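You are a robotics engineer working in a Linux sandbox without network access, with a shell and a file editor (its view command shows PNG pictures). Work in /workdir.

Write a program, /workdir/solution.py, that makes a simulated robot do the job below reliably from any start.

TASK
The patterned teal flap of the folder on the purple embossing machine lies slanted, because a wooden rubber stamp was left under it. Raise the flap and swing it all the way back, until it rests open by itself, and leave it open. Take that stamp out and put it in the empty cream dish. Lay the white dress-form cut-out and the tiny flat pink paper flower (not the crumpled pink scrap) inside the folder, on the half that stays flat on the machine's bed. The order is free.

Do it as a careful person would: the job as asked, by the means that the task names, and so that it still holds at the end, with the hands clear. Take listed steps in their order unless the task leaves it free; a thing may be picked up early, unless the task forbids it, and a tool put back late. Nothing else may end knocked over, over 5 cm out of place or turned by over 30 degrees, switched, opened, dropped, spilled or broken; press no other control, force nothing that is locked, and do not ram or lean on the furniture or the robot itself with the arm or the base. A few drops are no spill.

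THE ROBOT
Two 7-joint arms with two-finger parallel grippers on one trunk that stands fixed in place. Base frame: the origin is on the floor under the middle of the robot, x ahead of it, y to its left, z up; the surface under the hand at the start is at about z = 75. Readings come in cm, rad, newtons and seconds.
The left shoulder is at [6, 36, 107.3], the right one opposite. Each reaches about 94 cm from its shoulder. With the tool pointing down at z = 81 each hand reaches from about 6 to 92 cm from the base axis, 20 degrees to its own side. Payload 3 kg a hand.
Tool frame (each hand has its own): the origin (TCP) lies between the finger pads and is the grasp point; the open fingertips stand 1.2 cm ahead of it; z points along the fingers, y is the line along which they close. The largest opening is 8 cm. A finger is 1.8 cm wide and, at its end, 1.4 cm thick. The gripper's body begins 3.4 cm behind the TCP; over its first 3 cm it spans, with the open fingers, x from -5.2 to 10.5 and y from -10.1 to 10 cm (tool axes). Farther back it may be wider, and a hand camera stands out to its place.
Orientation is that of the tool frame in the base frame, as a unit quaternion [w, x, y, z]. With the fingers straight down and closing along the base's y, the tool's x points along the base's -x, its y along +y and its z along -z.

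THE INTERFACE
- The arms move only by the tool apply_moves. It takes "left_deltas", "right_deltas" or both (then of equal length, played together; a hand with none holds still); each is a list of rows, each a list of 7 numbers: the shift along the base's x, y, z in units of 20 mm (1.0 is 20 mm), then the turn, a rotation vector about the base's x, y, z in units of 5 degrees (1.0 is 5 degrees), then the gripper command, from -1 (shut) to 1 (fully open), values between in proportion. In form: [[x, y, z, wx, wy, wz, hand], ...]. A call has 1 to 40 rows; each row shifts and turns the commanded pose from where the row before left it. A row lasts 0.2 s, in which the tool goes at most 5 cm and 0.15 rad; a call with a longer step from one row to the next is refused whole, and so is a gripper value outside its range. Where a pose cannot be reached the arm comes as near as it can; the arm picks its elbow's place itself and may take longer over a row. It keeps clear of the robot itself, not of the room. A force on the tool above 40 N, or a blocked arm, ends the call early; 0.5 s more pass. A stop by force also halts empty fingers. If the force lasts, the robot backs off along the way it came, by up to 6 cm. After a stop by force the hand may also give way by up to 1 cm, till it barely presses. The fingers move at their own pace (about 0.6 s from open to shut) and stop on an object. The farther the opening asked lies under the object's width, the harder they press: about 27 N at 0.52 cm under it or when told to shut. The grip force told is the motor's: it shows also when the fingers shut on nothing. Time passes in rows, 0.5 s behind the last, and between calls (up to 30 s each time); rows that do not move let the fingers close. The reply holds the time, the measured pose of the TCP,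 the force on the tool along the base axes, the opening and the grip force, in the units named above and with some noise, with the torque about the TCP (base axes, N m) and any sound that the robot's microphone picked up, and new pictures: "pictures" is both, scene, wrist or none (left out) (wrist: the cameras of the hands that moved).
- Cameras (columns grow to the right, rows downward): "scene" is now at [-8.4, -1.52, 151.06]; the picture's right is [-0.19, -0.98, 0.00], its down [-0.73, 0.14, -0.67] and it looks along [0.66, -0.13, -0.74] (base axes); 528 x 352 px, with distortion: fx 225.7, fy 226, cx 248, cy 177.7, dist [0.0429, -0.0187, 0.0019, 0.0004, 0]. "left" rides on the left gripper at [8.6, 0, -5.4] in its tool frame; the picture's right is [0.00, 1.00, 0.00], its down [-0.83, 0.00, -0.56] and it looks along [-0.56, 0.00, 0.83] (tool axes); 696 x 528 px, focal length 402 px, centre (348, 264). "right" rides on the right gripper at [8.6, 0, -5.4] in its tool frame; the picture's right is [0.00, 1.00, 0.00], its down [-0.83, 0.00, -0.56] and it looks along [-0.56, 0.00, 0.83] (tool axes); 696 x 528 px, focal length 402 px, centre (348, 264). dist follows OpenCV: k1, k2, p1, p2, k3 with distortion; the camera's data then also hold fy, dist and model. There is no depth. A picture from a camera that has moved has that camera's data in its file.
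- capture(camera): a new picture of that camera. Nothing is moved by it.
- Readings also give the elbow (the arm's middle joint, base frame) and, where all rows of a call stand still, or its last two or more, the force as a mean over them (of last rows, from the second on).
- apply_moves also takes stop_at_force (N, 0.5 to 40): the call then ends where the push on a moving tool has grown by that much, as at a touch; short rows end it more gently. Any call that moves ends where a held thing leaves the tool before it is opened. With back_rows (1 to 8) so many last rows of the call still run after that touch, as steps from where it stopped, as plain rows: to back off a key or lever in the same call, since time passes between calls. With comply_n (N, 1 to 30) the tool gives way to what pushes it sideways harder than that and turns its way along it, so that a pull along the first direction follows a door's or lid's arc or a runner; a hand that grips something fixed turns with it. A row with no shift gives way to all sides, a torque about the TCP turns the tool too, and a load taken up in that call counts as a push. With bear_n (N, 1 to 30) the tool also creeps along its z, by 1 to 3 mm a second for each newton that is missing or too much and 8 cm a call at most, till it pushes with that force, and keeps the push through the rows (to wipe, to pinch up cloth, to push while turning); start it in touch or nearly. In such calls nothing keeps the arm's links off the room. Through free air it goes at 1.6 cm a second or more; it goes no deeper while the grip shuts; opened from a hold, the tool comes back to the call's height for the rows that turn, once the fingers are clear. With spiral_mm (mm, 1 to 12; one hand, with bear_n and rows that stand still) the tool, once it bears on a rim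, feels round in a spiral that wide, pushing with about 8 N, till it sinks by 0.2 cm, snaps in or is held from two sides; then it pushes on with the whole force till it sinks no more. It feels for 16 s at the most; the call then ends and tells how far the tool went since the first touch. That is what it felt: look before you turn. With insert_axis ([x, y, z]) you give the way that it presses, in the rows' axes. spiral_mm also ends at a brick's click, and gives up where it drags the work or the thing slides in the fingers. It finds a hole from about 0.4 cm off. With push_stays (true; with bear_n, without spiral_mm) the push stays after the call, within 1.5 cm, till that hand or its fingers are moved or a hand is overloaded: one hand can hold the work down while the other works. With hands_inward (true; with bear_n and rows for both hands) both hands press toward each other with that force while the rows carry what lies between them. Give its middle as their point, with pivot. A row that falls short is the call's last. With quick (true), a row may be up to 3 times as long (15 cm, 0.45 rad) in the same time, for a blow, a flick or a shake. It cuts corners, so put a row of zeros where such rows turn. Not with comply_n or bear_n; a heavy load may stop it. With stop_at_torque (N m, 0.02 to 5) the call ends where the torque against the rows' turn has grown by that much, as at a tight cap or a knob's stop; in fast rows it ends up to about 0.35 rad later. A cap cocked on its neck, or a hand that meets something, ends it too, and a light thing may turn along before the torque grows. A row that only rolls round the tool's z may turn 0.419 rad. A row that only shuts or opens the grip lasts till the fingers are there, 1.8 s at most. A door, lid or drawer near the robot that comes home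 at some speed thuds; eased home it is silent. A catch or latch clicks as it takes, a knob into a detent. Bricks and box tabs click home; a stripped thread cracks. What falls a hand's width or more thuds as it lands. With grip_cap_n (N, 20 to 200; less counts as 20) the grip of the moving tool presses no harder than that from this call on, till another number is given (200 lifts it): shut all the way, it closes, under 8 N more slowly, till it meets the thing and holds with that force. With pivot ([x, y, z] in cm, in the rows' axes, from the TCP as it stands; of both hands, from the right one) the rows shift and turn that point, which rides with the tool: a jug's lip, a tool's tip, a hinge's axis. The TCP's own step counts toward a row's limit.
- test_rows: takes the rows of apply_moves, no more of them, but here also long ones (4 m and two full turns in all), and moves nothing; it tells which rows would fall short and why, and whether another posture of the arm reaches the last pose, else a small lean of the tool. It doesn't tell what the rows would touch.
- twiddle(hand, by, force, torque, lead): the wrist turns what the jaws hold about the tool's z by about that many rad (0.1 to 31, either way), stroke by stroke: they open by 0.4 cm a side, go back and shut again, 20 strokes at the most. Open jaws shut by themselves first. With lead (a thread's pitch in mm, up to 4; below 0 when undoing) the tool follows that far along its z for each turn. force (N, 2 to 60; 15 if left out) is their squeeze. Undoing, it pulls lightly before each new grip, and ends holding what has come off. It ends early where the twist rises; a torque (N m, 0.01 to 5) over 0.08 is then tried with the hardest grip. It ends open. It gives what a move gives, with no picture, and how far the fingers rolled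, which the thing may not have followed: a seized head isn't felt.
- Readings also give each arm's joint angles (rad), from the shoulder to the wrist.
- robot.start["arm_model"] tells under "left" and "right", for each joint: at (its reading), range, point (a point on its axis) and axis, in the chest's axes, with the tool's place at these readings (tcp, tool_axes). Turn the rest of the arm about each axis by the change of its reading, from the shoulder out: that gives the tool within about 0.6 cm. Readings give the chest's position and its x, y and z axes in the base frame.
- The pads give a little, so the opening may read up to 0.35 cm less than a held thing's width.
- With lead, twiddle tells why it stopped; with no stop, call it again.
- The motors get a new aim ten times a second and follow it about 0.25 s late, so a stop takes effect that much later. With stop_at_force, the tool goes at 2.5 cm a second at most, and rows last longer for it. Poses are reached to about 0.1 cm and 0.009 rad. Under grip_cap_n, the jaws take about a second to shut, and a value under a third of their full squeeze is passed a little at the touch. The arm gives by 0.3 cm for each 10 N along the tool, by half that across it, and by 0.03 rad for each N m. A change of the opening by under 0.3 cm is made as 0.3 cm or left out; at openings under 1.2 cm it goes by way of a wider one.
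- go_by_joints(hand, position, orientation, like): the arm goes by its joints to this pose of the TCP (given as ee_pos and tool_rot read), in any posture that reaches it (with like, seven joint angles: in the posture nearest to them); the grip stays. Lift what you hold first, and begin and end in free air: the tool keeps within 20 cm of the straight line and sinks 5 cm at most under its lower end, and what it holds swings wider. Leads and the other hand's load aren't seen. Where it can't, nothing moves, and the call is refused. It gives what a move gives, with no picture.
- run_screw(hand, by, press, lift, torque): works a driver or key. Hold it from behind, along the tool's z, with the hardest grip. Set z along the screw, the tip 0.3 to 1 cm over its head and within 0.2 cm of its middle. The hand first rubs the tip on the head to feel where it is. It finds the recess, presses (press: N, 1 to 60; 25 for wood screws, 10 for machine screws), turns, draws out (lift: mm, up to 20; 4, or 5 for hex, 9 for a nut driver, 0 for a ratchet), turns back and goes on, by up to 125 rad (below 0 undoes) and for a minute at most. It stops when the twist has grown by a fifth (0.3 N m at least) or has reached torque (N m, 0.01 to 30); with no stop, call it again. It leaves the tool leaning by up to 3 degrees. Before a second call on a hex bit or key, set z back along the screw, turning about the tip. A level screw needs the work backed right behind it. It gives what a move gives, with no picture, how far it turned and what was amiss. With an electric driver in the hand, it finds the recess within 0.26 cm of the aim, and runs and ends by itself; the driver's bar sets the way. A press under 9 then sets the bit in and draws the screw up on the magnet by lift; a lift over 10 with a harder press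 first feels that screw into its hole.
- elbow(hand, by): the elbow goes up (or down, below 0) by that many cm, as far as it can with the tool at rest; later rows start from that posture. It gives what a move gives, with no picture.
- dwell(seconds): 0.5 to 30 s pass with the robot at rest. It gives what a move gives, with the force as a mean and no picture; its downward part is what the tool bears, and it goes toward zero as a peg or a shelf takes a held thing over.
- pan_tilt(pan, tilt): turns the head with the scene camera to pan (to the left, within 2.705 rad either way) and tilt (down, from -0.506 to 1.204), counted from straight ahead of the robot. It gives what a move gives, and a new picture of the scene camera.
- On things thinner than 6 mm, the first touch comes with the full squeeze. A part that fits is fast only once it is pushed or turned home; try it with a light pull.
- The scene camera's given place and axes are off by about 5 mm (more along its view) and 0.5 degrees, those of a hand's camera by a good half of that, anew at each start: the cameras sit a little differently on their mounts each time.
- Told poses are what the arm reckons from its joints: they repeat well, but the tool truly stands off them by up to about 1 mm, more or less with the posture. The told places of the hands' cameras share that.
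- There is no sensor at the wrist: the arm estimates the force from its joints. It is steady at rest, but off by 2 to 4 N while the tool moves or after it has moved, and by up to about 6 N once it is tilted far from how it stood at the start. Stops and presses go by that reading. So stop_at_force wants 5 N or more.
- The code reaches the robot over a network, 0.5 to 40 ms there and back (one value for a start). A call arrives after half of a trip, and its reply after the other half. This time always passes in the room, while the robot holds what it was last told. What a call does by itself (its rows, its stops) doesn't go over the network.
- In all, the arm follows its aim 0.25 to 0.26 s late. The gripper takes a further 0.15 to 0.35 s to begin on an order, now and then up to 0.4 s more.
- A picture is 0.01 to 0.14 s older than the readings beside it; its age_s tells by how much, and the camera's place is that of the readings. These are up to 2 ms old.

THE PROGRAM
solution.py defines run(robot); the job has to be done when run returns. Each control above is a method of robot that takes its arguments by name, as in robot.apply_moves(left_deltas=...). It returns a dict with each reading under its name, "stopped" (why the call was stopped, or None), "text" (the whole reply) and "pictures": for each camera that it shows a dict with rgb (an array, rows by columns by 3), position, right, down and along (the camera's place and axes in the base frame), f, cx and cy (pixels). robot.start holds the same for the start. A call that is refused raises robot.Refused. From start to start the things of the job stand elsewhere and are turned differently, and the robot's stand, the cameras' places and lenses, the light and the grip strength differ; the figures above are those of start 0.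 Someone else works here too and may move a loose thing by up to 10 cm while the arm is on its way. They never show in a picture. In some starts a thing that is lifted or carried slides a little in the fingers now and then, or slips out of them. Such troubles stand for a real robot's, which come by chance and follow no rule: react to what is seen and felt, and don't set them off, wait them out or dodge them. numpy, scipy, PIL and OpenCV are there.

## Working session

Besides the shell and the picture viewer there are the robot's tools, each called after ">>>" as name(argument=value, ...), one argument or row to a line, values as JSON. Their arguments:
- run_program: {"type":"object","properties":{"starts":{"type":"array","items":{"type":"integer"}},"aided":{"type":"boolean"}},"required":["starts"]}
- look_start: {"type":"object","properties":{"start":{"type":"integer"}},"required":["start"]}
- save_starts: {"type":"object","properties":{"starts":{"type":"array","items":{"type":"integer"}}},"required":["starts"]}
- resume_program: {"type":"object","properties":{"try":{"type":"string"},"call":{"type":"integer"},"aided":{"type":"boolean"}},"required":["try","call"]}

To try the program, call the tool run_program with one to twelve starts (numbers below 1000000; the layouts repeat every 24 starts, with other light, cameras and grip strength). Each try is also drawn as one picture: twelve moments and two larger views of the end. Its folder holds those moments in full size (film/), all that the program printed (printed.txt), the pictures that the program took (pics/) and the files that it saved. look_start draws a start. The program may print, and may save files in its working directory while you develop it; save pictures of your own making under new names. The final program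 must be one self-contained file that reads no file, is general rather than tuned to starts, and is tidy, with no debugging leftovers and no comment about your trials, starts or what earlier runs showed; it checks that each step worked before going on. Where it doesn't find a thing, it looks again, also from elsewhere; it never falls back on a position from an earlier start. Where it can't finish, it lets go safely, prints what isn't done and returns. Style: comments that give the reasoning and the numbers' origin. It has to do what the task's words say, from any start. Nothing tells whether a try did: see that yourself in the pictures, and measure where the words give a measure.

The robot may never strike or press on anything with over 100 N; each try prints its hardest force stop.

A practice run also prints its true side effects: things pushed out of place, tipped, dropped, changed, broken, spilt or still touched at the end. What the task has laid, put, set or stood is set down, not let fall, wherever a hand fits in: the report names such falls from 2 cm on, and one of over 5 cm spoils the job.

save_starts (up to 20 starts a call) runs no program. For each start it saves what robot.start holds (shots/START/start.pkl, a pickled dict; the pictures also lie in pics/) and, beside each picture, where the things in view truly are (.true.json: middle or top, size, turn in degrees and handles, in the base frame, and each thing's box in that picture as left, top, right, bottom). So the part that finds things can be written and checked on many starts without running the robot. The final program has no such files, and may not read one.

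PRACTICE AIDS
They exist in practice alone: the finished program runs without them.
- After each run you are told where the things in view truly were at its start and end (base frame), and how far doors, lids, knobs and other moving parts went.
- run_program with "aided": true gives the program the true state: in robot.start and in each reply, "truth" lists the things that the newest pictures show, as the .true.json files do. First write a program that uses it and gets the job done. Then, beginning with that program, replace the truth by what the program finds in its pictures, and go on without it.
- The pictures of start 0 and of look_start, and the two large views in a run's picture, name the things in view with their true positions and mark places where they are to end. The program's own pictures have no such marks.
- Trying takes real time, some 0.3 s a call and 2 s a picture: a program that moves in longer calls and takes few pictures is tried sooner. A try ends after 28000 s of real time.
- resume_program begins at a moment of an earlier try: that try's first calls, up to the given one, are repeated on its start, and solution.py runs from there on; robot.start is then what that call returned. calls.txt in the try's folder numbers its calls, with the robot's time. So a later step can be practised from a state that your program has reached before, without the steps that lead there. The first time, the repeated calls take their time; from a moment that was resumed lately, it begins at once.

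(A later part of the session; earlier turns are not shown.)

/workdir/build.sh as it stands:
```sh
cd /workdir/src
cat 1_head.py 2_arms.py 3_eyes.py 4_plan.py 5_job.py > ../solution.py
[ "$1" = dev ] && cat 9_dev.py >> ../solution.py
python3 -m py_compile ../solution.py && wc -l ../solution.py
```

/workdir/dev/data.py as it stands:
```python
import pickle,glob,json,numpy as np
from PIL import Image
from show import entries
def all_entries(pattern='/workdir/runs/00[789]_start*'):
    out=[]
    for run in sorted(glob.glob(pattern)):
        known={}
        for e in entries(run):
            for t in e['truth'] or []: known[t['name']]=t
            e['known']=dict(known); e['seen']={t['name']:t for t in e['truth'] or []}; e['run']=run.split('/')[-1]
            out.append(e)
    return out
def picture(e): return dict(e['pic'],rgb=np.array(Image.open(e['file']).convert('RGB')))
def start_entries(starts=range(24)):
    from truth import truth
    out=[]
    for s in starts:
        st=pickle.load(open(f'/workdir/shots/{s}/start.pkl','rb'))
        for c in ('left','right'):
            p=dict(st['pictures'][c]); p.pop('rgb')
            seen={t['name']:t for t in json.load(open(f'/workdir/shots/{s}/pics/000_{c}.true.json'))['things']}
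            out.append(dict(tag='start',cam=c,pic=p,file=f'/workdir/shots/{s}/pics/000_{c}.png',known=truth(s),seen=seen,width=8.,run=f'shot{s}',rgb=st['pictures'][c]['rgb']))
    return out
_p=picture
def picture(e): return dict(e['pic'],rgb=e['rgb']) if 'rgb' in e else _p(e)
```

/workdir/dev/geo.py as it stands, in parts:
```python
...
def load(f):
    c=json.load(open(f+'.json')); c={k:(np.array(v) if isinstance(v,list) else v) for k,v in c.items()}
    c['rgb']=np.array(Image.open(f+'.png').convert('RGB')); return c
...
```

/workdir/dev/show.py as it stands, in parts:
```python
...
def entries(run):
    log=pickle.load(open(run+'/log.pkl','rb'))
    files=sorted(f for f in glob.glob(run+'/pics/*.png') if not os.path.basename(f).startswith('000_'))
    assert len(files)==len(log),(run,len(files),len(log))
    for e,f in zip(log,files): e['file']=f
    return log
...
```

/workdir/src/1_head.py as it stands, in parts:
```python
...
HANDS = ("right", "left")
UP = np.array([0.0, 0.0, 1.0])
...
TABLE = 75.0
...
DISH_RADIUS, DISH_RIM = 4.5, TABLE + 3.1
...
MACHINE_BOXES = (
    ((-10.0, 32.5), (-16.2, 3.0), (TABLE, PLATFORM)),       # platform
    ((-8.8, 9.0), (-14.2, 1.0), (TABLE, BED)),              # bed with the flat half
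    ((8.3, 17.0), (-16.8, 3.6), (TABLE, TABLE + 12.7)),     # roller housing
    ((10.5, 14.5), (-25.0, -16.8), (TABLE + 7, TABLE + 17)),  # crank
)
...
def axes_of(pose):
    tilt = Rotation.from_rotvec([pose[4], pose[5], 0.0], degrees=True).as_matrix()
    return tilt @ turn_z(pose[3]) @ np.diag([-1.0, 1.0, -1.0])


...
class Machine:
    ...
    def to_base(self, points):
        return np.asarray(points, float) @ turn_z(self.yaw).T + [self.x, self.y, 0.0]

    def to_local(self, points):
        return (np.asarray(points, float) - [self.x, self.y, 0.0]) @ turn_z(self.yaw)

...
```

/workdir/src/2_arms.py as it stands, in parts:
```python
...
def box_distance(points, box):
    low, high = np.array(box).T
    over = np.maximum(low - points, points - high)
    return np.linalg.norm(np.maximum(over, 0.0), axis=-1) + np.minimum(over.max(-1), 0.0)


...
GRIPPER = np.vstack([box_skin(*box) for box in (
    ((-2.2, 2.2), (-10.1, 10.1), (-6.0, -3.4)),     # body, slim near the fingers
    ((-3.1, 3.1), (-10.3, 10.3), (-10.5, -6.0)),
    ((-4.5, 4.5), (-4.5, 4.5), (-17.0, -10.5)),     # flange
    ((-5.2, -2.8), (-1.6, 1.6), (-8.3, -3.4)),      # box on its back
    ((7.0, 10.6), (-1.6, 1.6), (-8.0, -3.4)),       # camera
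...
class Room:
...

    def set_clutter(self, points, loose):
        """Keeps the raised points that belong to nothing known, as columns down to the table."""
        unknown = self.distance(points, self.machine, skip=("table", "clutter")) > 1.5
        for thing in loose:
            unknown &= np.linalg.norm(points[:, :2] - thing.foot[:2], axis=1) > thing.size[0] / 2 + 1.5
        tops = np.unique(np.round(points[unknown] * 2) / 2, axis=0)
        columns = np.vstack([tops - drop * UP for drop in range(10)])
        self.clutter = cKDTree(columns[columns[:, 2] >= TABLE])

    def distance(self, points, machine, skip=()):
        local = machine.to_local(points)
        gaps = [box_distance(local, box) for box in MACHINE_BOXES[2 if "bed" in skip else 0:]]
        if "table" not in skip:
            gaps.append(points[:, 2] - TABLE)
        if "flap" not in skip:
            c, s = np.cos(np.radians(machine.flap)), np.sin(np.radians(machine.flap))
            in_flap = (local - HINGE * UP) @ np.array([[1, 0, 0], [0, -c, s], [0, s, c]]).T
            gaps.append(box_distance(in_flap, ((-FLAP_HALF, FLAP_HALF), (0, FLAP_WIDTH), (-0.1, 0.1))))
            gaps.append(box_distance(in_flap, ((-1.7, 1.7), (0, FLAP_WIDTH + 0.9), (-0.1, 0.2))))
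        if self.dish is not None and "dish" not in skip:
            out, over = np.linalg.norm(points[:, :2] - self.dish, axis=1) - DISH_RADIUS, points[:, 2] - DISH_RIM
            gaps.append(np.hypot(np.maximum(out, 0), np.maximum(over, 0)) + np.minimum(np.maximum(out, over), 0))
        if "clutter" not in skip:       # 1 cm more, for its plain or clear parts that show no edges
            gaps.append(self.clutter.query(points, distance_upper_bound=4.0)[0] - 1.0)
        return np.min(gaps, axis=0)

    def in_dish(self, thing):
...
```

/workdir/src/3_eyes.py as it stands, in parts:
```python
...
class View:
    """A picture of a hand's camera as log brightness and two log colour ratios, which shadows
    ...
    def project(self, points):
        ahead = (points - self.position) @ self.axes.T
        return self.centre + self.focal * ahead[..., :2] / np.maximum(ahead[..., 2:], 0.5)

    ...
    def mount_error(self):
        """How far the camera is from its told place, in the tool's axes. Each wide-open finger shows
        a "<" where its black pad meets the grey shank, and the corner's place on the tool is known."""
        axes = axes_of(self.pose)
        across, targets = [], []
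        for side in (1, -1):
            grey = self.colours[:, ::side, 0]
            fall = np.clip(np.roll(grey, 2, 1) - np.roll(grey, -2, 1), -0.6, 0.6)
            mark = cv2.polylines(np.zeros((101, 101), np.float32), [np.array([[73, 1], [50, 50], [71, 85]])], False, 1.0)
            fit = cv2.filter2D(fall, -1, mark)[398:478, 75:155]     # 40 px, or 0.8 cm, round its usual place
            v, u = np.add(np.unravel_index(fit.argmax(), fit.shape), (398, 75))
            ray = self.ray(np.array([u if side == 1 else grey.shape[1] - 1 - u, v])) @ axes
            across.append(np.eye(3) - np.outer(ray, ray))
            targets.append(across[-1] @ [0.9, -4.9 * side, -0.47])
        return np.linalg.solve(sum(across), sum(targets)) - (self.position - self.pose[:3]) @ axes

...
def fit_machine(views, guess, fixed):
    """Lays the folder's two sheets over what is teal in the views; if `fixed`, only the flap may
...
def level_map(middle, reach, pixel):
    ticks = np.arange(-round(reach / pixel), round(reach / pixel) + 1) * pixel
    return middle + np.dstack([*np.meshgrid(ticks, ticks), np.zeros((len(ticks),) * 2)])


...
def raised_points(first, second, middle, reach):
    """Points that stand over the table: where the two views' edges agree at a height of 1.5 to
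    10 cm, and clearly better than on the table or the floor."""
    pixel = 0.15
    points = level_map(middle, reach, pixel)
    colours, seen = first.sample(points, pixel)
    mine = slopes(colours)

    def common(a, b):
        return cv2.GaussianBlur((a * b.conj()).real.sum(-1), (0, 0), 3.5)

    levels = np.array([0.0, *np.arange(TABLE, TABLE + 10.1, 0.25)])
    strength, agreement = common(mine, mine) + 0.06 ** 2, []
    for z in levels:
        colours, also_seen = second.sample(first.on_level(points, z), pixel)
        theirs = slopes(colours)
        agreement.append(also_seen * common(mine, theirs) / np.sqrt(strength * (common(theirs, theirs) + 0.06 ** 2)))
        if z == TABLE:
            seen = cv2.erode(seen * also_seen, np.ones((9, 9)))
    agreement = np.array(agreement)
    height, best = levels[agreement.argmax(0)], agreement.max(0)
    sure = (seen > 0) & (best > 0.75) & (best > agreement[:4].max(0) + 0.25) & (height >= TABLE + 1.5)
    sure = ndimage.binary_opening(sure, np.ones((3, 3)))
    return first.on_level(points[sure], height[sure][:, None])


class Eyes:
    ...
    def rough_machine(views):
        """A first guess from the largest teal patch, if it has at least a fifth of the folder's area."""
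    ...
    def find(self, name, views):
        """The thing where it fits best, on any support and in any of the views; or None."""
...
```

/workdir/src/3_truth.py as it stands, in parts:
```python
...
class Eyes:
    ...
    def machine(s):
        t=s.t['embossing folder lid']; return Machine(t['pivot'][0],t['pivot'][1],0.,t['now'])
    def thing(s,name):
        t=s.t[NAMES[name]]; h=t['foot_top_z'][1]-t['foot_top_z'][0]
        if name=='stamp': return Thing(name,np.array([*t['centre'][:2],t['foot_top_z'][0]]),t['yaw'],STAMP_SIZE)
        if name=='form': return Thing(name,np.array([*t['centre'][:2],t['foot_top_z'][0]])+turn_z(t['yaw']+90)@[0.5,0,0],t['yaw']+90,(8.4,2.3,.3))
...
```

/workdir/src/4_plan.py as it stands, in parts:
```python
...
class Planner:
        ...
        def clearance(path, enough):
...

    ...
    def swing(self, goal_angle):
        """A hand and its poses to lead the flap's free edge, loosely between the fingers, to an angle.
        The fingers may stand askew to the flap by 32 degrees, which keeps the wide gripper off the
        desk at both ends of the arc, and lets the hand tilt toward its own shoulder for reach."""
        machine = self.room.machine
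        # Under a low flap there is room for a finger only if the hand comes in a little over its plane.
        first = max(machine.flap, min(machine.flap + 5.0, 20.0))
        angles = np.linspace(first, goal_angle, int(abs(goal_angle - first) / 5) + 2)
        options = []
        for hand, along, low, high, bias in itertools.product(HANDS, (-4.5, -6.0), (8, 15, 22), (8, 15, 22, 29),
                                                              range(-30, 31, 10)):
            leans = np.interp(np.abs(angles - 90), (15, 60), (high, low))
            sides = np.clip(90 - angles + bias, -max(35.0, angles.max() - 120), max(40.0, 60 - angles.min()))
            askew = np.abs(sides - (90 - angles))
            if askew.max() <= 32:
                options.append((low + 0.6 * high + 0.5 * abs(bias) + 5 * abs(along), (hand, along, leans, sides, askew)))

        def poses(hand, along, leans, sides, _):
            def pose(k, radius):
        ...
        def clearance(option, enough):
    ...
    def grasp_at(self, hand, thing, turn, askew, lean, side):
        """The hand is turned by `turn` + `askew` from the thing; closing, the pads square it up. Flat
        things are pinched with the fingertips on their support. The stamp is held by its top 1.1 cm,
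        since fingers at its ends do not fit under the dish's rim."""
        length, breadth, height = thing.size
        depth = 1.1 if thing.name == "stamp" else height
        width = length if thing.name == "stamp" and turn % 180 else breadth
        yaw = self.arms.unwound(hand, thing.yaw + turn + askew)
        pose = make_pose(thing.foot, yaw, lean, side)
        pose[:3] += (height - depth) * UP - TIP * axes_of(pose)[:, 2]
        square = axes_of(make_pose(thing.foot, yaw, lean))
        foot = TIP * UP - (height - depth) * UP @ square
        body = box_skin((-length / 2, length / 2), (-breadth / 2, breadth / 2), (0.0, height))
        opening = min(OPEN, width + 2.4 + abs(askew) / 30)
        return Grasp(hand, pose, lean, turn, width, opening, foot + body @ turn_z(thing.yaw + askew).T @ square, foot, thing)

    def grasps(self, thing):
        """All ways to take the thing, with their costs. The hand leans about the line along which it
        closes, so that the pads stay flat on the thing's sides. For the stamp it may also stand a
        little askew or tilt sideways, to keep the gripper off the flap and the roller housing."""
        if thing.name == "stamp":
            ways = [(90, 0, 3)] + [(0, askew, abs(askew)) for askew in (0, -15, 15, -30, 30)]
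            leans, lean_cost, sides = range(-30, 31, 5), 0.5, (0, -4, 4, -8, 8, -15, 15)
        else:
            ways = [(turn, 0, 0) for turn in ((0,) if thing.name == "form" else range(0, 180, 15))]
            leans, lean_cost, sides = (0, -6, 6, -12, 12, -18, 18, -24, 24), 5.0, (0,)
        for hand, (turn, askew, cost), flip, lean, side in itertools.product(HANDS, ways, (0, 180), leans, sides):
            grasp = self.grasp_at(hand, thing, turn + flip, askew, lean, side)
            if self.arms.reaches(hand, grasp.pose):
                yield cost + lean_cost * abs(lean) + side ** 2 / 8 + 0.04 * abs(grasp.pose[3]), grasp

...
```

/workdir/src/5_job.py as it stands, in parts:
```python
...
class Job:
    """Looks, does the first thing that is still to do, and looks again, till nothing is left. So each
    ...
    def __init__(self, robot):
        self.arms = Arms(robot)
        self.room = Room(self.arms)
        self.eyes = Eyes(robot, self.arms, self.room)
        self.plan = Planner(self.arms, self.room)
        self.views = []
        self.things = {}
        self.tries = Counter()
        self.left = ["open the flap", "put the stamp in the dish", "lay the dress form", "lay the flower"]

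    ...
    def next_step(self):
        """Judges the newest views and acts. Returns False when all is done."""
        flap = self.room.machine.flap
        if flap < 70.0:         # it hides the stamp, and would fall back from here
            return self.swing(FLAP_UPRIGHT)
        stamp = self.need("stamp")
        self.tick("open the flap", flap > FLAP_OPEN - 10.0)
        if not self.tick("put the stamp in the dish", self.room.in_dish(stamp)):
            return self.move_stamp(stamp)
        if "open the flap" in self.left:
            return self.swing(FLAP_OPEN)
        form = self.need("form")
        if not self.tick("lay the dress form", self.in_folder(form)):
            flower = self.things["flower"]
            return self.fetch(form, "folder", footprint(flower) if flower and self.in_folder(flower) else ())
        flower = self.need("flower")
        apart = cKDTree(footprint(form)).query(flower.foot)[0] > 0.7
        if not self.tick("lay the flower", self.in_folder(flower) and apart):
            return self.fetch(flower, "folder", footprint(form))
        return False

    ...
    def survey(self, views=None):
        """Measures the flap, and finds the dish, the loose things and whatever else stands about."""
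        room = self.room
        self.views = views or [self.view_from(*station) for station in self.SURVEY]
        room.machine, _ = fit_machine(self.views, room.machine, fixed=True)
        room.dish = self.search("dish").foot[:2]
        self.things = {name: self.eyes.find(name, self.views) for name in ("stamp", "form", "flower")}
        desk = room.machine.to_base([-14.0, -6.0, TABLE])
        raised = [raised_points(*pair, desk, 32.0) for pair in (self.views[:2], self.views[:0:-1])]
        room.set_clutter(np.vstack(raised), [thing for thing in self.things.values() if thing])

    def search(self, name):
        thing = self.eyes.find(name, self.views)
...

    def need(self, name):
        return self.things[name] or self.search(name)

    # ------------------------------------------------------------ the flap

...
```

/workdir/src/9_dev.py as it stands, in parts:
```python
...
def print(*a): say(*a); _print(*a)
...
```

```bash
cd /workdir; cat runs/010_start28/out.txt | cut -c1-200; cat > dev/replay.py <<'E'
import sys,time,numpy as np,pickle
sys.path.insert(0,'/workdir/dev')
exec(''.join(open('/workdir/src/'+f).read() for f in ['1_head.py','2_arms.py','3_eyes.py','4_plan.py','5_job.py']))
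from data import *
np.set_printoptions(precision=2,suppress=True,linewidth=200)
def VC(e,ref=None):
    v=View(picture(e),np.array(e['pose']),e['width'],e.get('load')); r=v if ref is None else View(picture(ref),np.array(ref['pose']),ref['width'])
    v.position=v.position+axes_of(v.pose)@r.mount_error(); return v
class R: pass
def job_at(run,i):
    "job state as after the survey whose first picture is entry i"
    L=entries(run); s=int(run.rstrip('/').split('start')[-1])%24
    r=R(); r.start=pickle.load(open(f'/workdir/shots/{s}/start.pkl','rb')); j=Job(r)
    vs=[VC(e) for e in L[i:i+3]]
    first=[VC(e) for e in L[:3]]
    j.room.machine,_=fit_machine(first,j.eyes.rough_machine(first),False); j.survey(vs); return j,L
def clutter_pic(j):
    m=j.room.machine; mid=m.to_base([-14,-6,TABLE]); P=j.room.clutter.data; P=P[np.argsort(P[:,2])]
    return mid,P
if __name__=='__main__':
    ims=[]
    for a in sys.argv[1:]:
        run,i=a.split(':'); j,L=job_at('/workdir/runs/'+run,int(i)); mid,P=clutter_pic(j); v=j.views[0]
        uv=v.project(level_map(mid,32,.125)).astype(np.float32); im=cv2.remap(picture(L[int(i)])['rgb'],uv,None,cv2.INTER_LINEAR)//2+20
        for p in P:
            c=cv2.applyColorMap(np.uint8([[np.clip((p[2]-75)*25,0,255)]]),cv2.COLORMAP_JET)[0,0,::-1]
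            cv2.circle(im,tuple(np.round((p[:2]-mid[:2]+32)/.125).astype(int).tolist()),2,c.tolist(),-1)
        ims.append(im)
    if len(ims)==1: ims+=[picture(e)['rgb'][:513] for e in L[int(i):int(i)+2]]
    Image.fromarray(np.hstack(ims)).save('/workdir/dev/a.png')
E
python3 dev/replay.py 010_start28:0 && echo ok
```

```text
10   machine [80.88  8.91 -0.27 22.47  0.93] [-0.22 -0.19  1.97]
10   machine [80.88  8.91 -0.27 22.    0.93] [-0.22 -0.19  1.5 ]
10   find dish 3 pic 2 fit 0.69 rival 0.12 (array([70.85, 19.58, 75.  ]), 0) [-0.15 -0.12  0.  ]
10   find stamp 3 pic 2 fit 0.15 rival 0.00 None 
10   find form 3 pic 2 fit 0.59 rival 0.18 (array([57.33, -0.02, 75.  ]), 0) [ 0.03 -0.02  0.  ]
10   find flower 3 pic 2 fit 0.57 rival 0.14 (array([55.93,  7.9 , 75.  ]), 52) [-0.07 -0.1   0.  ]
10 survey 960 cpu 16
10 swing (101.0, None) cpu 1
10 Stopped, because no hand gets at the flap's edge. Not done, or not confirmed: open the flap; put the stamp in the dish; lay the dress form; lay the flower.
ok
```

View /workdir/dev/a.png

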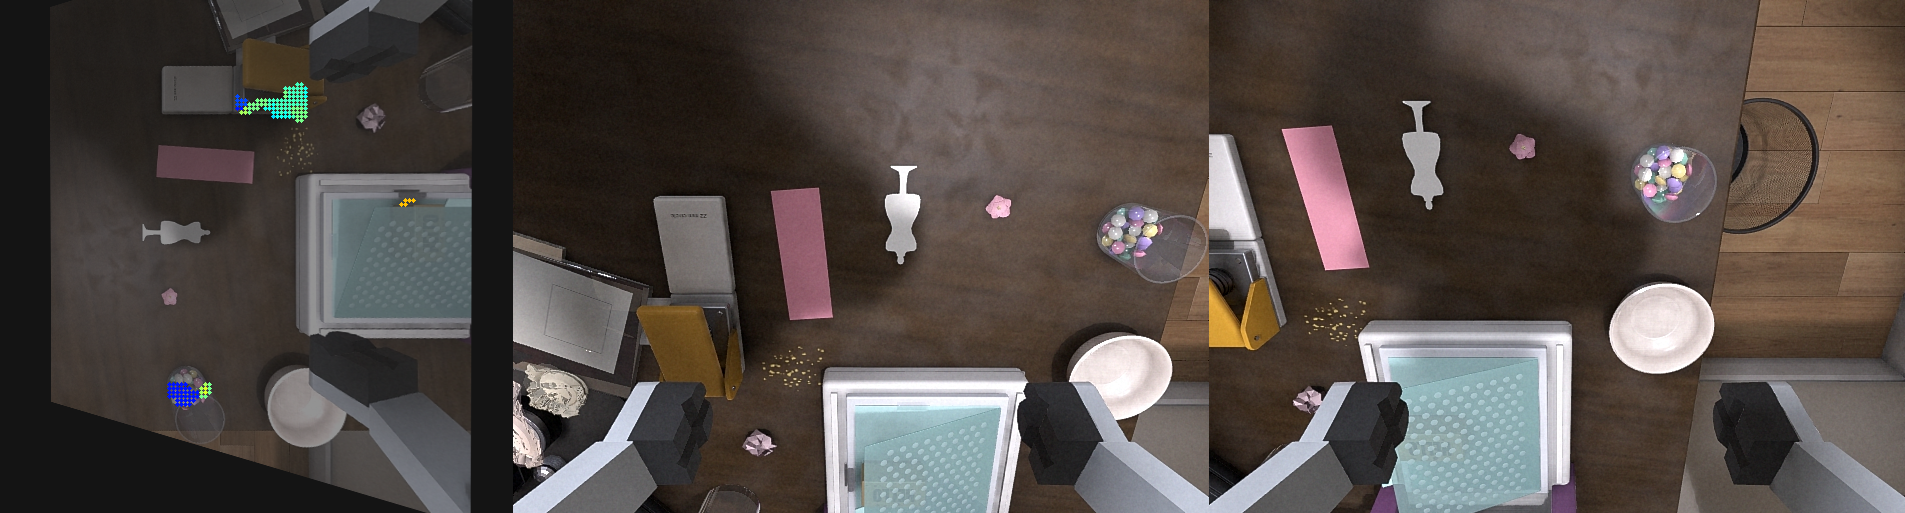

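```bash
cd /workdir/src; cat > /workdir/dev/ed.py <<'E'
class F:
    def __init__(s,name): s.p='/workdir/src/'+name; s.t=open(s.p).read()
    def sub(s,a,b):
        assert s.t.count(a)==1,(s.t.count(a),a); s.t=s.t.replace(a,b); return s
    def between(s,a,b,new):
        i=s.t.index(a); j=s.t.index(b,i) if b else len(s.t); s.t=s.t[:i]+new+s.t[j:]; return s
    def __enter__(s): return s
    def __exit__(s,e,*a):
        if e is None: open(s.p,'w').write(s.t)
E
PYTHONPATH=/workdir/dev python3 - <<'E'
from ed import F
with F('2_arms.py') as f:
    f.between('    def set_clutter','        tops = ','''    def set_clutter(self, points, stamp):
        """Keeps the raised points that are not of the machine, the dish or the stamp, as columns."""
        unknown = self.distance(points, self.machine, skip=("table", "clutter")) > 1.5
        unknown &= box_distance(self.machine.to_local(points)[:, :2], MACHINE_BOXES[0][:2]) > 1.5
        unknown &= np.linalg.norm(points[:, :2] - self.dish, axis=1) > DISH_RADIUS + 1.5
        if stamp:
            unknown &= np.linalg.norm(points[:, :2] - stamp.foot[:2], axis=1) > stamp.size[0] / 2 + 2.0
''')
    f.between('        if "clutter" not in skip:','        return np.min(gaps','''        gaps = np.min(gaps, axis=0)
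        if "clutter" not in skip:
            # Plain or clear parts show no edges. So clutter counts 1 cm larger than seen, and up to
            # 2 cm beside it and 6 cm over the table the gap counts as barely enough.
            low = points[:, 2] < TABLE + 13.0
            seen = self.clutter.query(points[low], distance_upper_bound=4.0)[0] - 1.0
            beside = self.clutter.query(points[low] * (1, 1, 0) + TABLE * UP, distance_upper_bound=5.0)[0] - 2.0
            doubt = np.maximum(np.maximum(beside, points[low, 2] - TABLE - 6.0), 0.75)
            gaps[low] = np.min([gaps[low], seen, doubt], axis=0)
''')
    f.sub('        return np.min(gaps, axis=0)\n','        return gaps\n')
with F('3_eyes.py') as f:
    f.sub('[0.9, -4.9 * side, -0.47]','[0.8, -4.9 * side, -0.47]')
    f.sub('at a height of 1.5 to\n    10 cm','at a height of 1 to\n    10 cm')
    f.sub('agreement[:4].max(0) + 0.25) & (height >= TABLE + 1.5)','agreement[:3].max(0) + 0.25) & (height >= TABLE + 1.0)')
with F('4_plan.py') as f:
    f.sub('abs(askew) / 30','abs(askew) / 25')
    f.sub('''            ways = [(turn, 0, 0) for turn in ((0,) if thing.name == "form" else range(0, 180, 15))]
''','''            ways = ([(0, askew, 0.3 * abs(askew)) for askew in (0, -20, 20, -40, 40)] if thing.name == "form"
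                    else [(turn, 0, 0) for turn in range(0, 180, 15)])
''')
    f.sub('''closes, so that the pads stay flat on the thing's sides. For the stamp it may also stand a
        little askew or tilt sideways, to keep the gripper off the flap and the roller housing."""''','''closes, so that the pads stay flat on the thing's sides. To keep the wide gripper off the
        flap, the housing or clutter, it may also stand askew, and for the stamp tilt sideways."""''')
with F('5_job.py') as f:
    f.sub('        self.things = {}\n','        self.stamp = None\n')
    f.sub('stamp = self.need("stamp")','stamp = self.stamp or self.search("stamp")')
    f.sub('self.need("form")','self.search("form")').sub('self.need("flower")','self.search("flower")')
    f.sub('flower = self.things["flower"]','flower = self.eyes.find("flower", self.views)')
    f.sub('''        self.things = {name: self.eyes.find(name, self.views) for name in ("stamp", "form", "flower")}
''','''        self.stamp = self.eyes.find("stamp", self.views)
''')
    f.sub('[thing for thing in self.things.values() if thing])','self.stamp)')
    f.sub('''    def need(self, name):
        return self.things[name] or self.search(name)

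''','')
    f.sub('finds the dish, the loose things and whatever','finds the dish, the stamp and whatever')
E
bash ../build.sh dev
```

```text
1167 ../solution.py
```

>>> run_program(
  starts=[28,34],
  aided=true,
)

```text
start 28: the program ran to its end; ended at 20 s after 8 calls; force stops 0; side effects: none; picture: runs/011_start28/film.png
truly, at the start (base frame, cm): embossing folder lid middle [81.1, 2.8, 81.4], turned to 20.5 degrees (shut 0.0, open 150.0); rubber stamp middle [80.9, -0.5, 80.2], turned -90.0 degrees; dish top [71.0, 19.7, 75.7], turned -161.0 degrees; chipboard dress form middle [56.8, 0.0, 75.2], turned -90.0 degrees; embossing folder top [80.9, 2.5, 78.9], turned -90.0 degrees; paper flower middle [56.0, 8.0, 75.3], turned -90.0 degrees; punch lever middle [66.8, -17.5, 80.6], turned to -0.0 degrees (shut 0.0, open 20.0); circle punch middle [63.5, -19.5, 77.5], turned -90.0 degrees; card kit pack middle [66.2, -32.9, 75.6], turned -110.0 degrees; cream rosette middle [73.6, -32.7, 76.7]; paper pad middle [61.4, -35.4, 75.2], turned -110.0 degrees; blush rosette middle [77.2, -36.0, 78.6]; card strip middle [60.5, -8.5, 75.0], turned -86.0 degrees; powder jar lid middle [77.8, -37.0, 77.6], turned -90.0 degrees; pearl paint cap middle [81.3, -42.8, 83.2], turned -30.0 degrees; pearl paint cap middle [83.2, -40.8, 83.2], turned 10.0 degrees
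truly, at the end (base frame, cm): embossing folder lid middle [81.1, 2.8, 81.4], turned to 20.5 degrees (shut 0.0, open 150.0); rubber stamp middle [80.9, -0.5, 80.2], turned -90.0 degrees; dish top [71.0, 19.7, 75.7], turned -161.0 degrees; chipboard dress form middle [56.8, 0.0, 75.2], turned -90.0 degrees; embossing folder top [80.9, 2.5, 78.9], turned -90.0 degrees; paper flower middle [56.0, 8.0, 75.3], turned -90.0 degrees; card blank middle [40.0, -40.0, 75.0], turned -90.0 degrees; bead tub middle [58.0, 19.0, 77.8], turned -90.0 degrees; paper pad middle [61.4, -35.4, 75.2], turned -110.0 degrees; punch lever middle [66.8, -17.5, 80.6], turned to -0.0 degrees (shut 0.0, open 20.0); card kit pack middle [66.2, -32.9, 75.6], turned -110.0 degrees; punch ram middle [66.5, -17.5, 78.6], slid to -0.0 (shut 0.0, open 1.6); circle punch middle [63.5, -19.5, 77.5], turned -90.0 degrees; bead dish middle [71.0, 19.7, 76.6], turned -161.0 degrees; card strip middle [60.5, -8.5, 75.0], turned -86.0 degrees; cream rosette middle [73.6, -32.7, 76.7]
truly, parts that move: embossing folder lid turns from 0 (shut) to 150 (open) degrees: 20.5 at the start, 20.5 to 20.5 on the way, 20.5 at the end; punch lever turns from 0 (shut) to 20 (open) degrees: -0 at the start, -0 to -0 on the way, -0 at the end; embosser bed slides from 0 (shut) to 228 (open) mm: -0 at the start, -0 to -0 on the way, -0 at the end; punch ram slides from 0 (shut) to 16 (open) mm: -0 at the start, -0 to -0 on the way, -0 at the end; embosser crank turns from 0 (shut) to 360 (open) degrees: -0 at the start, -0 to -0 on the way, -0 at the end
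Stopped, because no hand gets at the flap's edge. Not done, or not confirmed: open the flap; put the stamp in the dish; lay the dress form; lay the flower.

start 34: the program ran to its end; ended at 20 s after 8 calls; force stops 0; side effects: none; picture: runs/011_start34/film.png
truly, at the start (base frame, cm): embossing folder lid middle [76.1, 2.8, 81.4], turned to 20.5 degrees (shut 0.0, open 150.0); rubber stamp middle [75.9, -0.5, 80.2], turned -90.0 degrees; dish top [68.3, 19.9, 75.7], turned 82.0 degrees; chipboard dress form middle [51.8, 0.0, 75.2], turned -90.0 degrees; embossing folder top [75.9, 2.5, 78.9], turned -90.0 degrees; paper flower middle [51.0, 8.0, 75.3], turned -90.0 degrees; punch lever middle [61.8, -17.5, 80.6], turned to -0.0 degrees (shut 0.0, open 20.0); bead tub middle [53.0, 19.0, 77.8], turned -90.0 degrees; circle punch middle [58.5, -19.5, 77.5], turned -90.0 degrees; blush rosette middle [72.2, -36.0, 78.6]; cream rosette middle [68.6, -32.7, 76.7]; pearl paint cap middle [78.2, -40.8, 83.2], turned 10.0 degrees; card kit pack middle [61.2, -32.9, 75.6], turned -110.0 degrees; pearl paint cap middle [76.3, -42.8, 83.2], turned -30.0 degrees; embosser crank middle [88.5, -10.2, 87.7], turned to -0.0 degrees (shut 0.0, open 360.0); powder jar lid middle [72.8, -37.0, 77.6], turned -90.0 degrees
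truly, at the end (base frame, cm): embossing folder lid middle [76.1, 2.8, 81.4], turned to 20.5 degrees (shut 0.0, open 150.0); rubber stamp middle [75.9, -0.5, 80.2], turned -90.0 degrees; dish top [68.3, 19.9, 75.7], turned 82.0 degrees; chipboard dress form middle [51.8, 0.0, 75.2], turned -90.0 degrees; embossing folder top [75.9, 2.5, 78.9], turned -90.0 degrees; paper flower middle [51.0, 8.0, 75.3], turned -90.0 degrees; bead tub middle [53.0, 19.0, 77.8], turned -90.0 degrees; punch lever middle [61.8, -17.5, 80.6], turned to -0.0 degrees (shut 0.0, open 20.0); paper pad middle [56.4, -35.4, 75.2], turned -110.0 degrees; punch ram middle [61.5, -17.5, 78.6], slid to -0.0 (shut 0.0, open 1.6); card kit pack middle [61.2, -32.9, 75.6], turned -110.0 degrees; card blank middle [35.0, -40.0, 75.0], turned -90.0 degrees; circle punch middle [58.5, -19.5, 77.5], turned -90.0 degrees; cream rosette middle [68.6, -32.7, 76.7]; bead dish middle [68.3, 19.9, 76.6], turned 82.0 degrees; blush rosette middle [72.2, -36.0, 78.6]
truly, parts that move: embossing folder lid turns from 0 (shut) to 150 (open) degrees: 20.5 at the start, 20.5 to 20.5 on the way, 20.5 at the end; punch lever turns from 0 (shut) to 20 (open) degrees: -0 at the start, -0 to -0 on the way, -0 at the end; embosser crank turns from 0 (shut) to 360 (open) degrees: -0 at the start, -0 to -0 on the way, -0 at the end; embosser bed slides from 0 (shut) to 228 (open) mm: -0 at the start, -0 to -0 on the way, -0 at the end; punch ram slides from 0 (shut) to 16 (open) mm: -0 at the start, -0 to -0 on the way, -0 at the end; embosser roller turns from 0 (shut) to 360 (open) degrees: -0 at the start, -0 to -0 on the way, -0 at the end
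Stopped, because no hand gets at the flap's edge. Not done, or not confirmed: open the flap; put the stamp in the dish; lay the dress form; lay the flower.
```

```bash
cd /workdir; cat runs/011_start28/out.txt | cut -c1-170 | grep -v "find dish"; echo; cat runs/011_start34/out.txt | cut -c1-170 | grep -v "find\|machine\|survey"; grep ERR runs/011_start34/out.txt
```

```text
10   machine [80.94  8.88 -0.06 22.52  0.93] [-0.16 -0.22  2.02]
10   machine [80.94  8.88 -0.06 22.    0.93] [-0.16 -0.22  1.5 ]
10   find stamp 3 pic 2 fit 0.20 rival 0.00 None 
10 survey 1106 cpu 5
10 swing (101.0, None) cpu 1
10 Stopped, because no hand gets at the flap's edge. Not done, or not confirmed: open the flap; put the stamp in the dish; lay the dress form; lay the flower.

10 swing (101.0, None) cpu 1
10 Stopped, because no hand gets at the flap's edge. Not done, or not confirmed: open the flap; put the stamp in the dish; lay the dress form; lay the flower.
```

```bash
cd /workdir/dev; cat > t1.py <<'E'
from replay import *
import replay
j,L=job_at('/workdir/runs/011_start28',0); m=j.room.machine; print(m)
P=m.to_local(j.room.clutter.data); 
lab=np.unique(np.round(P[:,:2]/4)*4,axis=0)
for c in lab: k=np.abs(P[:,:2]-c).max(1)<=2; print(c,k.sum(),P[k,2].max(),end='; ')
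print()
for flap in (20.5,22,23):
  for clut in (1,0):
    j.room.machine.flap=flap; keep=j.room.clutter
    if not clut: j.room.clutter=cKDTree(np.zeros((0,3)))
    r=j.plan.swing(101); print(flap,clut,r and (r[0],r[2][0],r[2][-1])); j.room.clutter=keep
E
python3 t1.py
```

```text
Machine(x=np.float64(80.91845703751963), y=np.float64(8.884104383489007), yaw=np.float64(-0.2024157589704617), flap=np.float64(23.0))
[-24.   8.] 36 76.0; [-24.  12.] 108 76.5; [-20.   8.] 18 76.0; [-20.  12.] 132 81.0; [-16. -24.] 108 80.5; [-12. -24.] 278 80.0; [ -8. -28.] 85 79.0; [ -8. -24.] 249 79.5; 
20.5 1 None
20.5 0 ('right', array([76.38, -2.43, 83.24, -3.12, 39.69, -8.83]), array([ 76.43,  11.21,  90.88,   0.06,  -1.02, -29.  ]))
22 1 None
22 0 ('right', array([76.38, -2.32, 83.53, -3.12, 39.69, -8.83]), array([ 76.43,  11.21,  90.88,  -1.96,   8.47, -22.12]))
23 1 None
23 0 ('right', array([76.38, -2.24, 83.73, -3.12, 39.69, -8.83]), array([ 76.43,  11.21,  90.88,  -1.96,   8.47, -22.12]))
```

```bash
cd /workdir/src; PYTHONPATH=/workdir/dev python3 - <<'E'
from ed import F
with F('3_eyes.py') as f:
    f.sub("sure = ndimage.binary_opening(sure, np.ones((3, 3)))\n","sure = ndimage.binary_opening(sure, np.ones((3, 3))) & ((np.abs(mine) ** 2).sum(-1) > strength)\n")
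with F('4_plan.py') as f:
    f.sub("itertools.product(HANDS, (-4.5, -6.0), (8, 15, 22), (8, 15, 22, 29),\n                                                              range(-30, 31, 10)):","itertools.product(HANDS, (-3.0, -4.5, -6.0), (2, 8, 15, 22),\n                                                              (8, 15, 22, 29), range(-30, 31, 10)):")
E
cd ../dev; cat >> t1.py <<'E'
j.room.machine.flap=22
h,b,arc,a,_=j.plan.swing(101)
print(j.room.clearance(h,[b,arc[0]],4.5,touch=('flap',)))
for p in (b,arc[0]):
    G=GRIPPER@axes_of(p).T+p[:3]; print(j.room.clutter.query(G)[0].min(), m.to_local(G[G[:,2].argmin()]))
E
python3 t1.py
```

```text
Machine(x=np.float64(80.91845703751963), y=np.float64(8.884104383489007), yaw=np.float64(-0.2024157589704617), flap=np.float64(23.0))
[-24.   8.] 28 76.0; [-24.  12.] 76 76.5; [-20.   8.] 18 76.0; [-20.  12.] 102 81.0; [-16. -24.] 47 80.5; [-12. -24.] 130 80.0; [ -8. -28.] 25 79.0; [ -8. -24.] 121 79.5; 
20.5 1 ('right', array([77.88, -2.44, 83.24, -0.93, 39.97, -2.31]), array([ 77.93,  11.2 ,  90.88,   0.06,  -1.02, -29.  ]))
20.5 0 ('right', array([77.88, -2.44, 83.24, -0.93, 39.97, -2.31]), array([ 77.93,  11.2 ,  90.88,  -1.96,   8.47, -22.12]))
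22 1 ('right', array([77.88, -2.32, 83.53, -0.93, 39.97, -2.31]), array([ 77.93,  11.2 ,  90.88,   0.06,  -1.02, -29.  ]))
22 0 ('right', array([77.88, -2.32, 83.53, -0.93, 39.97, -2.31]), array([ 77.93,  11.2 ,  90.88,  -1.96,   8.47, -22.12]))
23 1 ('right', array([77.88, -2.24, 83.73, -0.93, 39.97, -2.31]), array([ 77.93,  11.2 ,  90.88,   0.06,  -1.02, -29.  ]))
23 0 ('right', array([77.88, -2.24, 83.73, -0.93, 39.97, -2.31]), array([ 77.93,  11.2 ,  90.88,  -1.96,   8.47, -22.12]))
0.75
4.003997091984116 [ -5.32 -25.45  81.35]
3.2020431554380906 [ -5.32 -21.09  79.58]
```

```bash
cd /workdir; bash build.sh dev
```

```text
1167 ../solution.py
```

>>> run_program(
  starts=[28,34],
  aided=true,
)

```text
start 28: the program ran to its end; ended at 277 s after 106 calls; force stops 0; side effects: none; picture: runs/012_start28/film.png
truly, at the start (base frame, cm): embossing folder lid middle [81.1, 2.8, 81.4], turned to 20.5 degrees (shut 0.0, open 150.0); rubber stamp middle [80.9, -0.5, 80.2], turned -90.0 degrees; dish top [71.0, 19.7, 75.7], turned -161.0 degrees; chipboard dress form middle [56.8, 0.0, 75.2], turned -90.0 degrees; embossing folder top [80.9, 2.5, 78.9], turned -90.0 degrees; paper flower middle [56.0, 8.0, 75.3], turned -90.0 degrees; punch lever middle [66.8, -17.5, 80.6], turned to -0.0 degrees (shut 0.0, open 20.0); circle punch middle [63.5, -19.5, 77.5], turned -90.0 degrees; card kit pack middle [66.2, -32.9, 75.6], turned -110.0 degrees; cream rosette middle [73.6, -32.7, 76.7]; paper pad middle [61.4, -35.4, 75.2], turned -110.0 degrees; blush rosette middle [77.2, -36.0, 78.6]; card strip middle [60.5, -8.5, 75.0], turned -86.0 degrees; powder jar lid middle [77.8, -37.0, 77.6], turned -90.0 degrees; pearl paint cap middle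 [81.3, -42.8, 83.2], turned -30.0 degrees; pearl paint cap middle [83.2, -40.8, 83.2], turned 10.0 degrees
truly, at the end (base frame, cm): embossing folder lid middle [81.1, 14.9, 82.4], turned to 150.0 degrees (shut 0.0, open 150.0); rubber stamp middle [70.9, 19.7, 77.4], turned 163.0 degrees; dish top [71.0, 19.7, 75.7], turned -161.0 degrees; chipboard dress form middle [79.0, -0.4, 79.0], turned -90.0 degrees; embossing folder top [80.9, 2.5, 78.9], turned -90.0 degrees; paper flower middle [77.2, 4.8, 79.1], turned -82.0 degrees; card blank middle [40.0, -40.0, 75.0], turned -90.0 degrees; bead tub middle [58.0, 19.0, 77.8], turned -90.0 degrees; paper pad middle [61.4, -35.4, 75.2], turned -110.0 degrees; punch lever middle [66.8, -17.5, 80.6], turned to -0.0 degrees (shut 0.0, open 20.0); card kit pack middle [66.2, -32.9, 75.6], turned -110.0 degrees; punch ram middle [66.5, -17.5, 78.6], slid to -0.0 (shut 0.0, open 1.6); circle punch middle [63.5, -19.5, 77.5], turned -90.0 degrees; card strip middle [60.5, -8.5, 75.0], turned -86.0 degrees; bead dish middle [71.0, 19.7, 76.6], turned -161.0 degrees; cream rosette middle [73.6, -32.7, 76.7]
truly, parts that move: embossing folder lid turns from 0 (shut) to 150 (open) degrees: 20.5 at the start, 20.5 to 150 on the way, 150 at the end; punch lever turns from 0 (shut) to 20 (open) degrees: -0 at the start, -0 to -0 on the way, -0 at the end; embosser bed slides from 0 (shut) to 228 (open) mm: -0 at the start, -0 to -0 on the way, 0 at the end; punch ram slides from 0 (shut) to 16 (open) mm: -0 at the start, -0 to -0 on the way, -0 at the end; embosser crank turns from 0 (shut) to 360 (open) degrees: -0 at the start, -0 to -0 on the way, 0 at the end; embosser roller turns from 0 (shut) to 360 (open) degrees: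 -0 at the start, -0 to -0 on the way, 0 at the end
Done: the flap lies open, the stamp is in the dish, the form and the flower are in the folder.

start 34: the program ran to its end; ended at 345 s after 141 calls; force stops 0; side effects: chipboard dress form was let fall 2 cm into its place; picture: runs/012_start34/film.png
truly, at the start (base frame, cm): embossing folder lid middle [76.1, 2.8, 81.4], turned to 20.5 degrees (shut 0.0, open 150.0); rubber stamp middle [75.9, -0.5, 80.2], turned -90.0 degrees; dish top [68.3, 19.9, 75.7], turned 82.0 degrees; chipboard dress form middle [51.8, 0.0, 75.2], turned -90.0 degrees; embossing folder top [75.9, 2.5, 78.9], turned -90.0 degrees; paper flower middle [51.0, 8.0, 75.3], turned -90.0 degrees; punch lever middle [61.8, -17.5, 80.6], turned to -0.0 degrees (shut 0.0, open 20.0); bead tub middle [53.0, 19.0, 77.8], turned -90.0 degrees; circle punch middle [58.5, -19.5, 77.5], turned -90.0 degrees; blush rosette middle [72.2, -36.0, 78.6]; cream rosette middle [68.6, -32.7, 76.7]; pearl paint cap middle [78.2, -40.8, 83.2], turned 10.0 degrees; card kit pack middle [61.2, -32.9, 75.6], turned -110.0 degrees; pearl paint cap middle [76.3, -42.8, 83.2], turned -30.0 degrees; embosser crank middle [88.5, -10.2, 87.7], turned to -0.0 degrees (shut 0.0, open 360.0); powder jar lid middle [72.8, -37.0, 77.6], turned -90.0 degrees
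truly, at the end (base frame, cm): embossing folder lid middle [76.1, 14.9, 82.4], turned to 150.0 degrees (shut 0.0, open 150.0); rubber stamp middle [68.3, 19.8, 77.4], turned -74.0 degrees; dish top [68.3, 19.9, 75.7], turned 82.0 degrees; chipboard dress form middle [67.1, 0.0, 77.9], turned -97.0 degrees; embossing folder top [75.9, 2.5, 78.9], turned -90.0 degrees; paper flower middle [51.0, 8.0, 75.3], turned -90.0 degrees; bead tub middle [53.0, 19.0, 77.8], turned -90.0 degrees; punch lever middle [61.8, -17.5, 80.6], turned to -0.0 degrees (shut 0.0, open 20.0); paper pad middle [56.4, -35.4, 75.2], turned -110.0 degrees; punch ram middle [61.5, -17.5, 78.6], slid to -0.0 (shut 0.0, open 1.6); card kit pack middle [61.2, -32.9, 75.6], turned -110.0 degrees; card blank middle [35.0, -40.0, 75.0], turned -90.0 degrees; circle punch middle [58.5, -19.5, 77.5], turned -90.0 degrees; cream rosette middle [68.6, -32.7, 76.7]; blush rosette middle [72.2, -36.0, 78.6]; bead dish middle [68.3, 19.9, 76.6], turned 82.0 degrees
truly, parts that move: embossing folder lid turns from 0 (shut) to 150 (open) degrees: 20.5 at the start, 20.5 to 150 on the way, 150 at the end; punch lever turns from 0 (shut) to 20 (open) degrees: -0 at the start, -0 to -0 on the way, -0 at the end; embosser crank turns from 0 (shut) to 360 (open) degrees: -0 at the start, -0 to 0.8 on the way, 0.8 at the end; embosser bed slides from 0 (shut) to 228 (open) mm: -0 at the start, -0 to 0.1 on the way, 0.1 at the end; punch ram slides from 0 (shut) to 16 (open) mm: -0 at the start, -0 to -0 on the way, -0 at the end; embosser roller turns from 0 (shut) to 360 (open) degrees: -0 at the start, -0 to 0.4 on the way, 0.4 at the end
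Stopped, because the form is not to be seen. Not done, or not confirmed: lay the flower; lay the dress form.
```

```bash
cd /workdir; cat runs/012_start28/out.txt | cut -c1-170 | grep -v "find dish 3\|survey"; echo; cat runs/012_start34/out.txt | cut -c1-170 | grep -v "find\|machine\|survey"; grep ERR runs/012_start34/out.txt
```

```text
10   machine [81.03  8.88 -0.36 22.21  0.93] [-0.07 -0.22  1.71]
10   machine [81.03  8.88 -0.36 22.    0.93] [-0.07 -0.22  1.5 ]
10   find stamp 3 pic 2 fit 0.17 rival 0.00 None 
10 swing (101.0, ('right', array([77.96, -2.32, 83.53, -1.09, 39.97, -2.42]), array([ 78.05,  11.2 ,  90.88,  -0.1 ,  -1.1 , -29.  ]))) cpu 3
58   machine [81.03  8.88 -0.36 99.    0.64] [-0.07 -0.22  0.5 ]
58   find stamp 3 pic 5 fit 0.44 rival 0.18 (array([80.87, -0.58, 78.9 ]), 90) [-0.03 -0.08  0.  ]
58 fetch ('stamp', 'dish', np.float64(99.0), ('left', array([ 80.46,  -0.75,  81.52,   0.  ,   8.  , -20.  ]), 5.8)) cpu 3
69   find stamp 1 pic 6 fit 0.42 rival 0.10 (array([80.87, -0.62, 78.9 ]), 90) [-0.03 -0.12  0.  ]
77 pick (True, 5.81, 38.7, None) cpu 0
86    true move rubber stamp [80.9, -0.5, 80.2] -> [71.0, 19.8, 81.3] 164.0 8
86   find dish 1 pic 7 fit 0.44 rival 0.09 (array([70.91, 19.56, 75.  ]), 0) [-0.09 -0.14  0.  ]
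92 set_down (array([  71.02,   19.96,   79.7 , -105.  ,  -19.32,    5.18]), 5.81) cpu 0
99    true move rubber stamp [71.0, 19.8, 81.3] -> [70.9, 19.7, 77.4] 163.0 5
103   machine [81.03  8.88 -0.36 99.    0.87] [-0.07 -0.22  0.4 ]
103   find stamp 3 pic 10 fit 0.45 rival 0.17 (array([70.99, 19.56, 76.2 ]), 162) [ 0.09 -0.14  0.4 ]
103 swing (150.0, ('left', array([78.04, 10.79, 90.95,  0.27, -8.99, -7.98]), array([ 78.1 ,  19.37,  85.05,   0.27, -35.  ,  -1.91]))) cpu 0
136   machine [ 81.03   8.88  -0.36 150.     0.95] [-0.07 -0.22  0.  ]
136   find stamp 3 pic 13 fit 0.41 rival 0.18 (array([70.95, 19.64, 76.2 ]), 162) [ 0.05 -0.06  0.4 ]
136   find form 3 pic 13 fit 0.60 rival 0.18 (array([57.39, -0.04, 75.  ]), 0) [ 0.09 -0.04  0.  ]
136   find flower 3 pic 13 fit 0.57 rival 0.18 (array([56.07,  7.88, 75.  ]), 54) [ 0.07 -0.12  0.  ]
136 fetch ('form', 'folder', np.float64(150.0), ('right', array([57.39, -0.04, 76.2 ,  0.  ,  0.  ,  0.  ]), 2.4)) cpu 0
160   find form 1 pic 14 fit 0.58 rival 0.18 (array([57.47, -0.04, 75.  ]), 0) [ 0.17 -0.04  0.  ]
170   touch right [57.4   0.06 76.29] F [-0.9, 0.6, 0.6]
173 pick (True, 2.43, 18.2, None) cpu 0
179   touch right [79.53 -0.5  80.45] F [-0.6, 1.1, 1.7]
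183 set_down (array([79.5 , -0.5 , 79.29, -0.36,  3.91, -8.1 ]), 2.43) cpu 0
191    true move chipboard dress form [56.8, 0.0, 75.2] -> [79.0, -0.4, 79.0] -90.0 0
195   machine [ 81.03   8.88  -0.36 150.     0.88] [-0.07 -0.22  0.  ]
195   find stamp 3 pic 17 fit 0.45 rival 0.16 (array([70.95, 19.56, 76.2 ]), 162) [ 0.05 -0.14  0.4 ]
195   find form 3 pic 17 fit 0.54 rival 0.18 (array([79.47, -0.42, 78.9 ]), 0) [-0.03 -0.02  0.  ]
195   find flower 3 pic 17 fit 0.58 rival 0.15 (array([56.07,  7.88, 75.  ]), 52) [ 0.07 -0.12  0.  ]
195 fetch ('flower', 'folder', np.float64(150.0), ('left', array([56.07,  7.88, 76.2 , 52.  ,  0.  ,  0.  ]), 2.0)) cpu 19
228   find flower 1 pic 18 fit 0.53 rival 0.13 (array([55.87,  7.88, 75.  ]), 52) [-0.13 -0.12  0.  ]
235   touch left [55.89  7.89 76.22] F [-0.3, 0.1, 1.4]
238 pick (True, 1.75, 18.9, None) cpu 0
246   touch left [76.95  4.57 80.2 ] F [-1.8, -0.2, 0.8]
250 set_down (array([77. ,  4.6, 79.3, 60. ,  0. ,  0. ]), 1.75) cpu 0
255    true move paper flower [56.0, 8.0, 75.3] -> [77.2, 4.8, 79.1] -82.0 0
258   machine [ 81.03   8.88  -0.36 150.     0.86] [-0.07 -0.22  0.  ]
258   find stamp 3 pic 21 fit 0.45 rival 0.07 (array([70.95, 19.56, 76.2 ]), 162) [ 0.05 -0.14  0.4 ]
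258   find form 3 pic 21 fit 0.56 rival 0.19 (array([79.51, -0.5 , 78.9 ]), 0) [ 0.01 -0.1   0.  ]
258   find flower 3 pic 21 fit 0.59 rival 0.16 (array([76.99,  4.58, 78.9 ]), 62) [-0.21 -0.22  0.  ]
258 Done: the flap lies open, the stamp is in the dish, the form and the flower are in the folder.

10 swing (101.0, ('right', array([72.8 , -2.16, 83.53, -0.93, 39.97, -2.32]), array([ 72.84,  11.36,  90.88,   1.94, -10.53, -22.09]))) cpu 3
57 fetch ('stamp', 'dish', np.float64(98.0), ('left', array([75.54, -0.58, 81.58, -2.  ,  7.82, -5.28]), 5.8)) cpu 2
75 pick (True, 5.82, 24.4, None) cpu 0
80   MOVE left stopped in row 4 (left hand): the held thing left the tool; the commanded pose is now the measured o off [ -0.04 -14.23   0.33  21.26   7.06  -0.73]
88 set_down (array([75.69, -0.57, 81.24,  0.  ,  7.91, -5.05]), 5.82) cpu 0
92    true move rubber stamp [75.9, -0.5, 80.2] -> [61.1, 2.2, 76.3] -82.0 0
96 fetch ('stamp', 'dish', np.float64(98.0), ('left', array([ 61.09,   2.29,  77.7 , -82.  ,   0.  ,   0.  ]), 3.2)) cpu 1
114 pick (True, 3.13, 23.8, None) cpu 0
123    true move rubber stamp [61.1, 2.2, 76.3] -> [68.3, 19.8, 86.1] -75.0 1
133 set_down (array([ 68.29,  19.97,  79.45, -75.  ,   0.  ,   0.  ]), 3.13) cpu 0
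138    true move rubber stamp [68.3, 19.8, 86.1] -> [68.3, 19.8, 77.4] -74.0 2
142 swing (150.0, ('left', array([72.84, 10.74, 90.98,  0.35, -7.98, -8.  ]), array([ 72.87,  19.53,  85.05,   0.42, -34.99,  -2.  ]))) cpu 0
174 fetch ('form', 'folder', np.float64(149.0), ('right', array([52.29,  0.17, 76.2 ,  0.  ,  0.  ,  0.  ]), 2.4)) cpu 0
208   touch right [52.4   0.04 76.26] F [0.1, -0.2, -0.3]
210 pick (True, 2.44, 18.2, None) cpu 0
213   MOVE right stopped in row 5 (right hand): the held thing left the tool; the commanded pose is now the measured  off [-13.64   0.15  -0.05   0.43   0.    -0.23]
220   touch right [52.45 -0.02 76.44] F [-0.6, -0.2, 1.2]
223 set_down (array([52.39, -0.05, 76.05,  0.23,  0.23, -0.46]), 2.44) cpu 0
231    true move chipboard dress form [51.8, 0.0, 75.2] -> [57.1, 0.0, 75.2] -90.0 0
235 fetch ('form', 'folder', np.float64(149.0), ('right', array([57.69,  0.09, 76.2 ,  0.  ,  0.  ,  0.  ]), 2.4)) cpu 0
272   touch right [57.65  0.   76.21] F [-0.1, 0.1, 0.1]
274 pick (True, 2.44, 18.8, None) cpu 0
278   MOVE right stopped in row 7 (right hand): the held thing left the tool; the commanded pose is now the measured  off [-4.17  0.02  0.02  0.32  0.34  0.11]
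288    true move chipboard dress form [57.1, 0.0, 75.2] -> [67.1, 0.0, 77.9] -97.0 1
339 Stopped, because the form is not to be seen. Not done, or not confirmed: lay the flower; lay the dress form.
```

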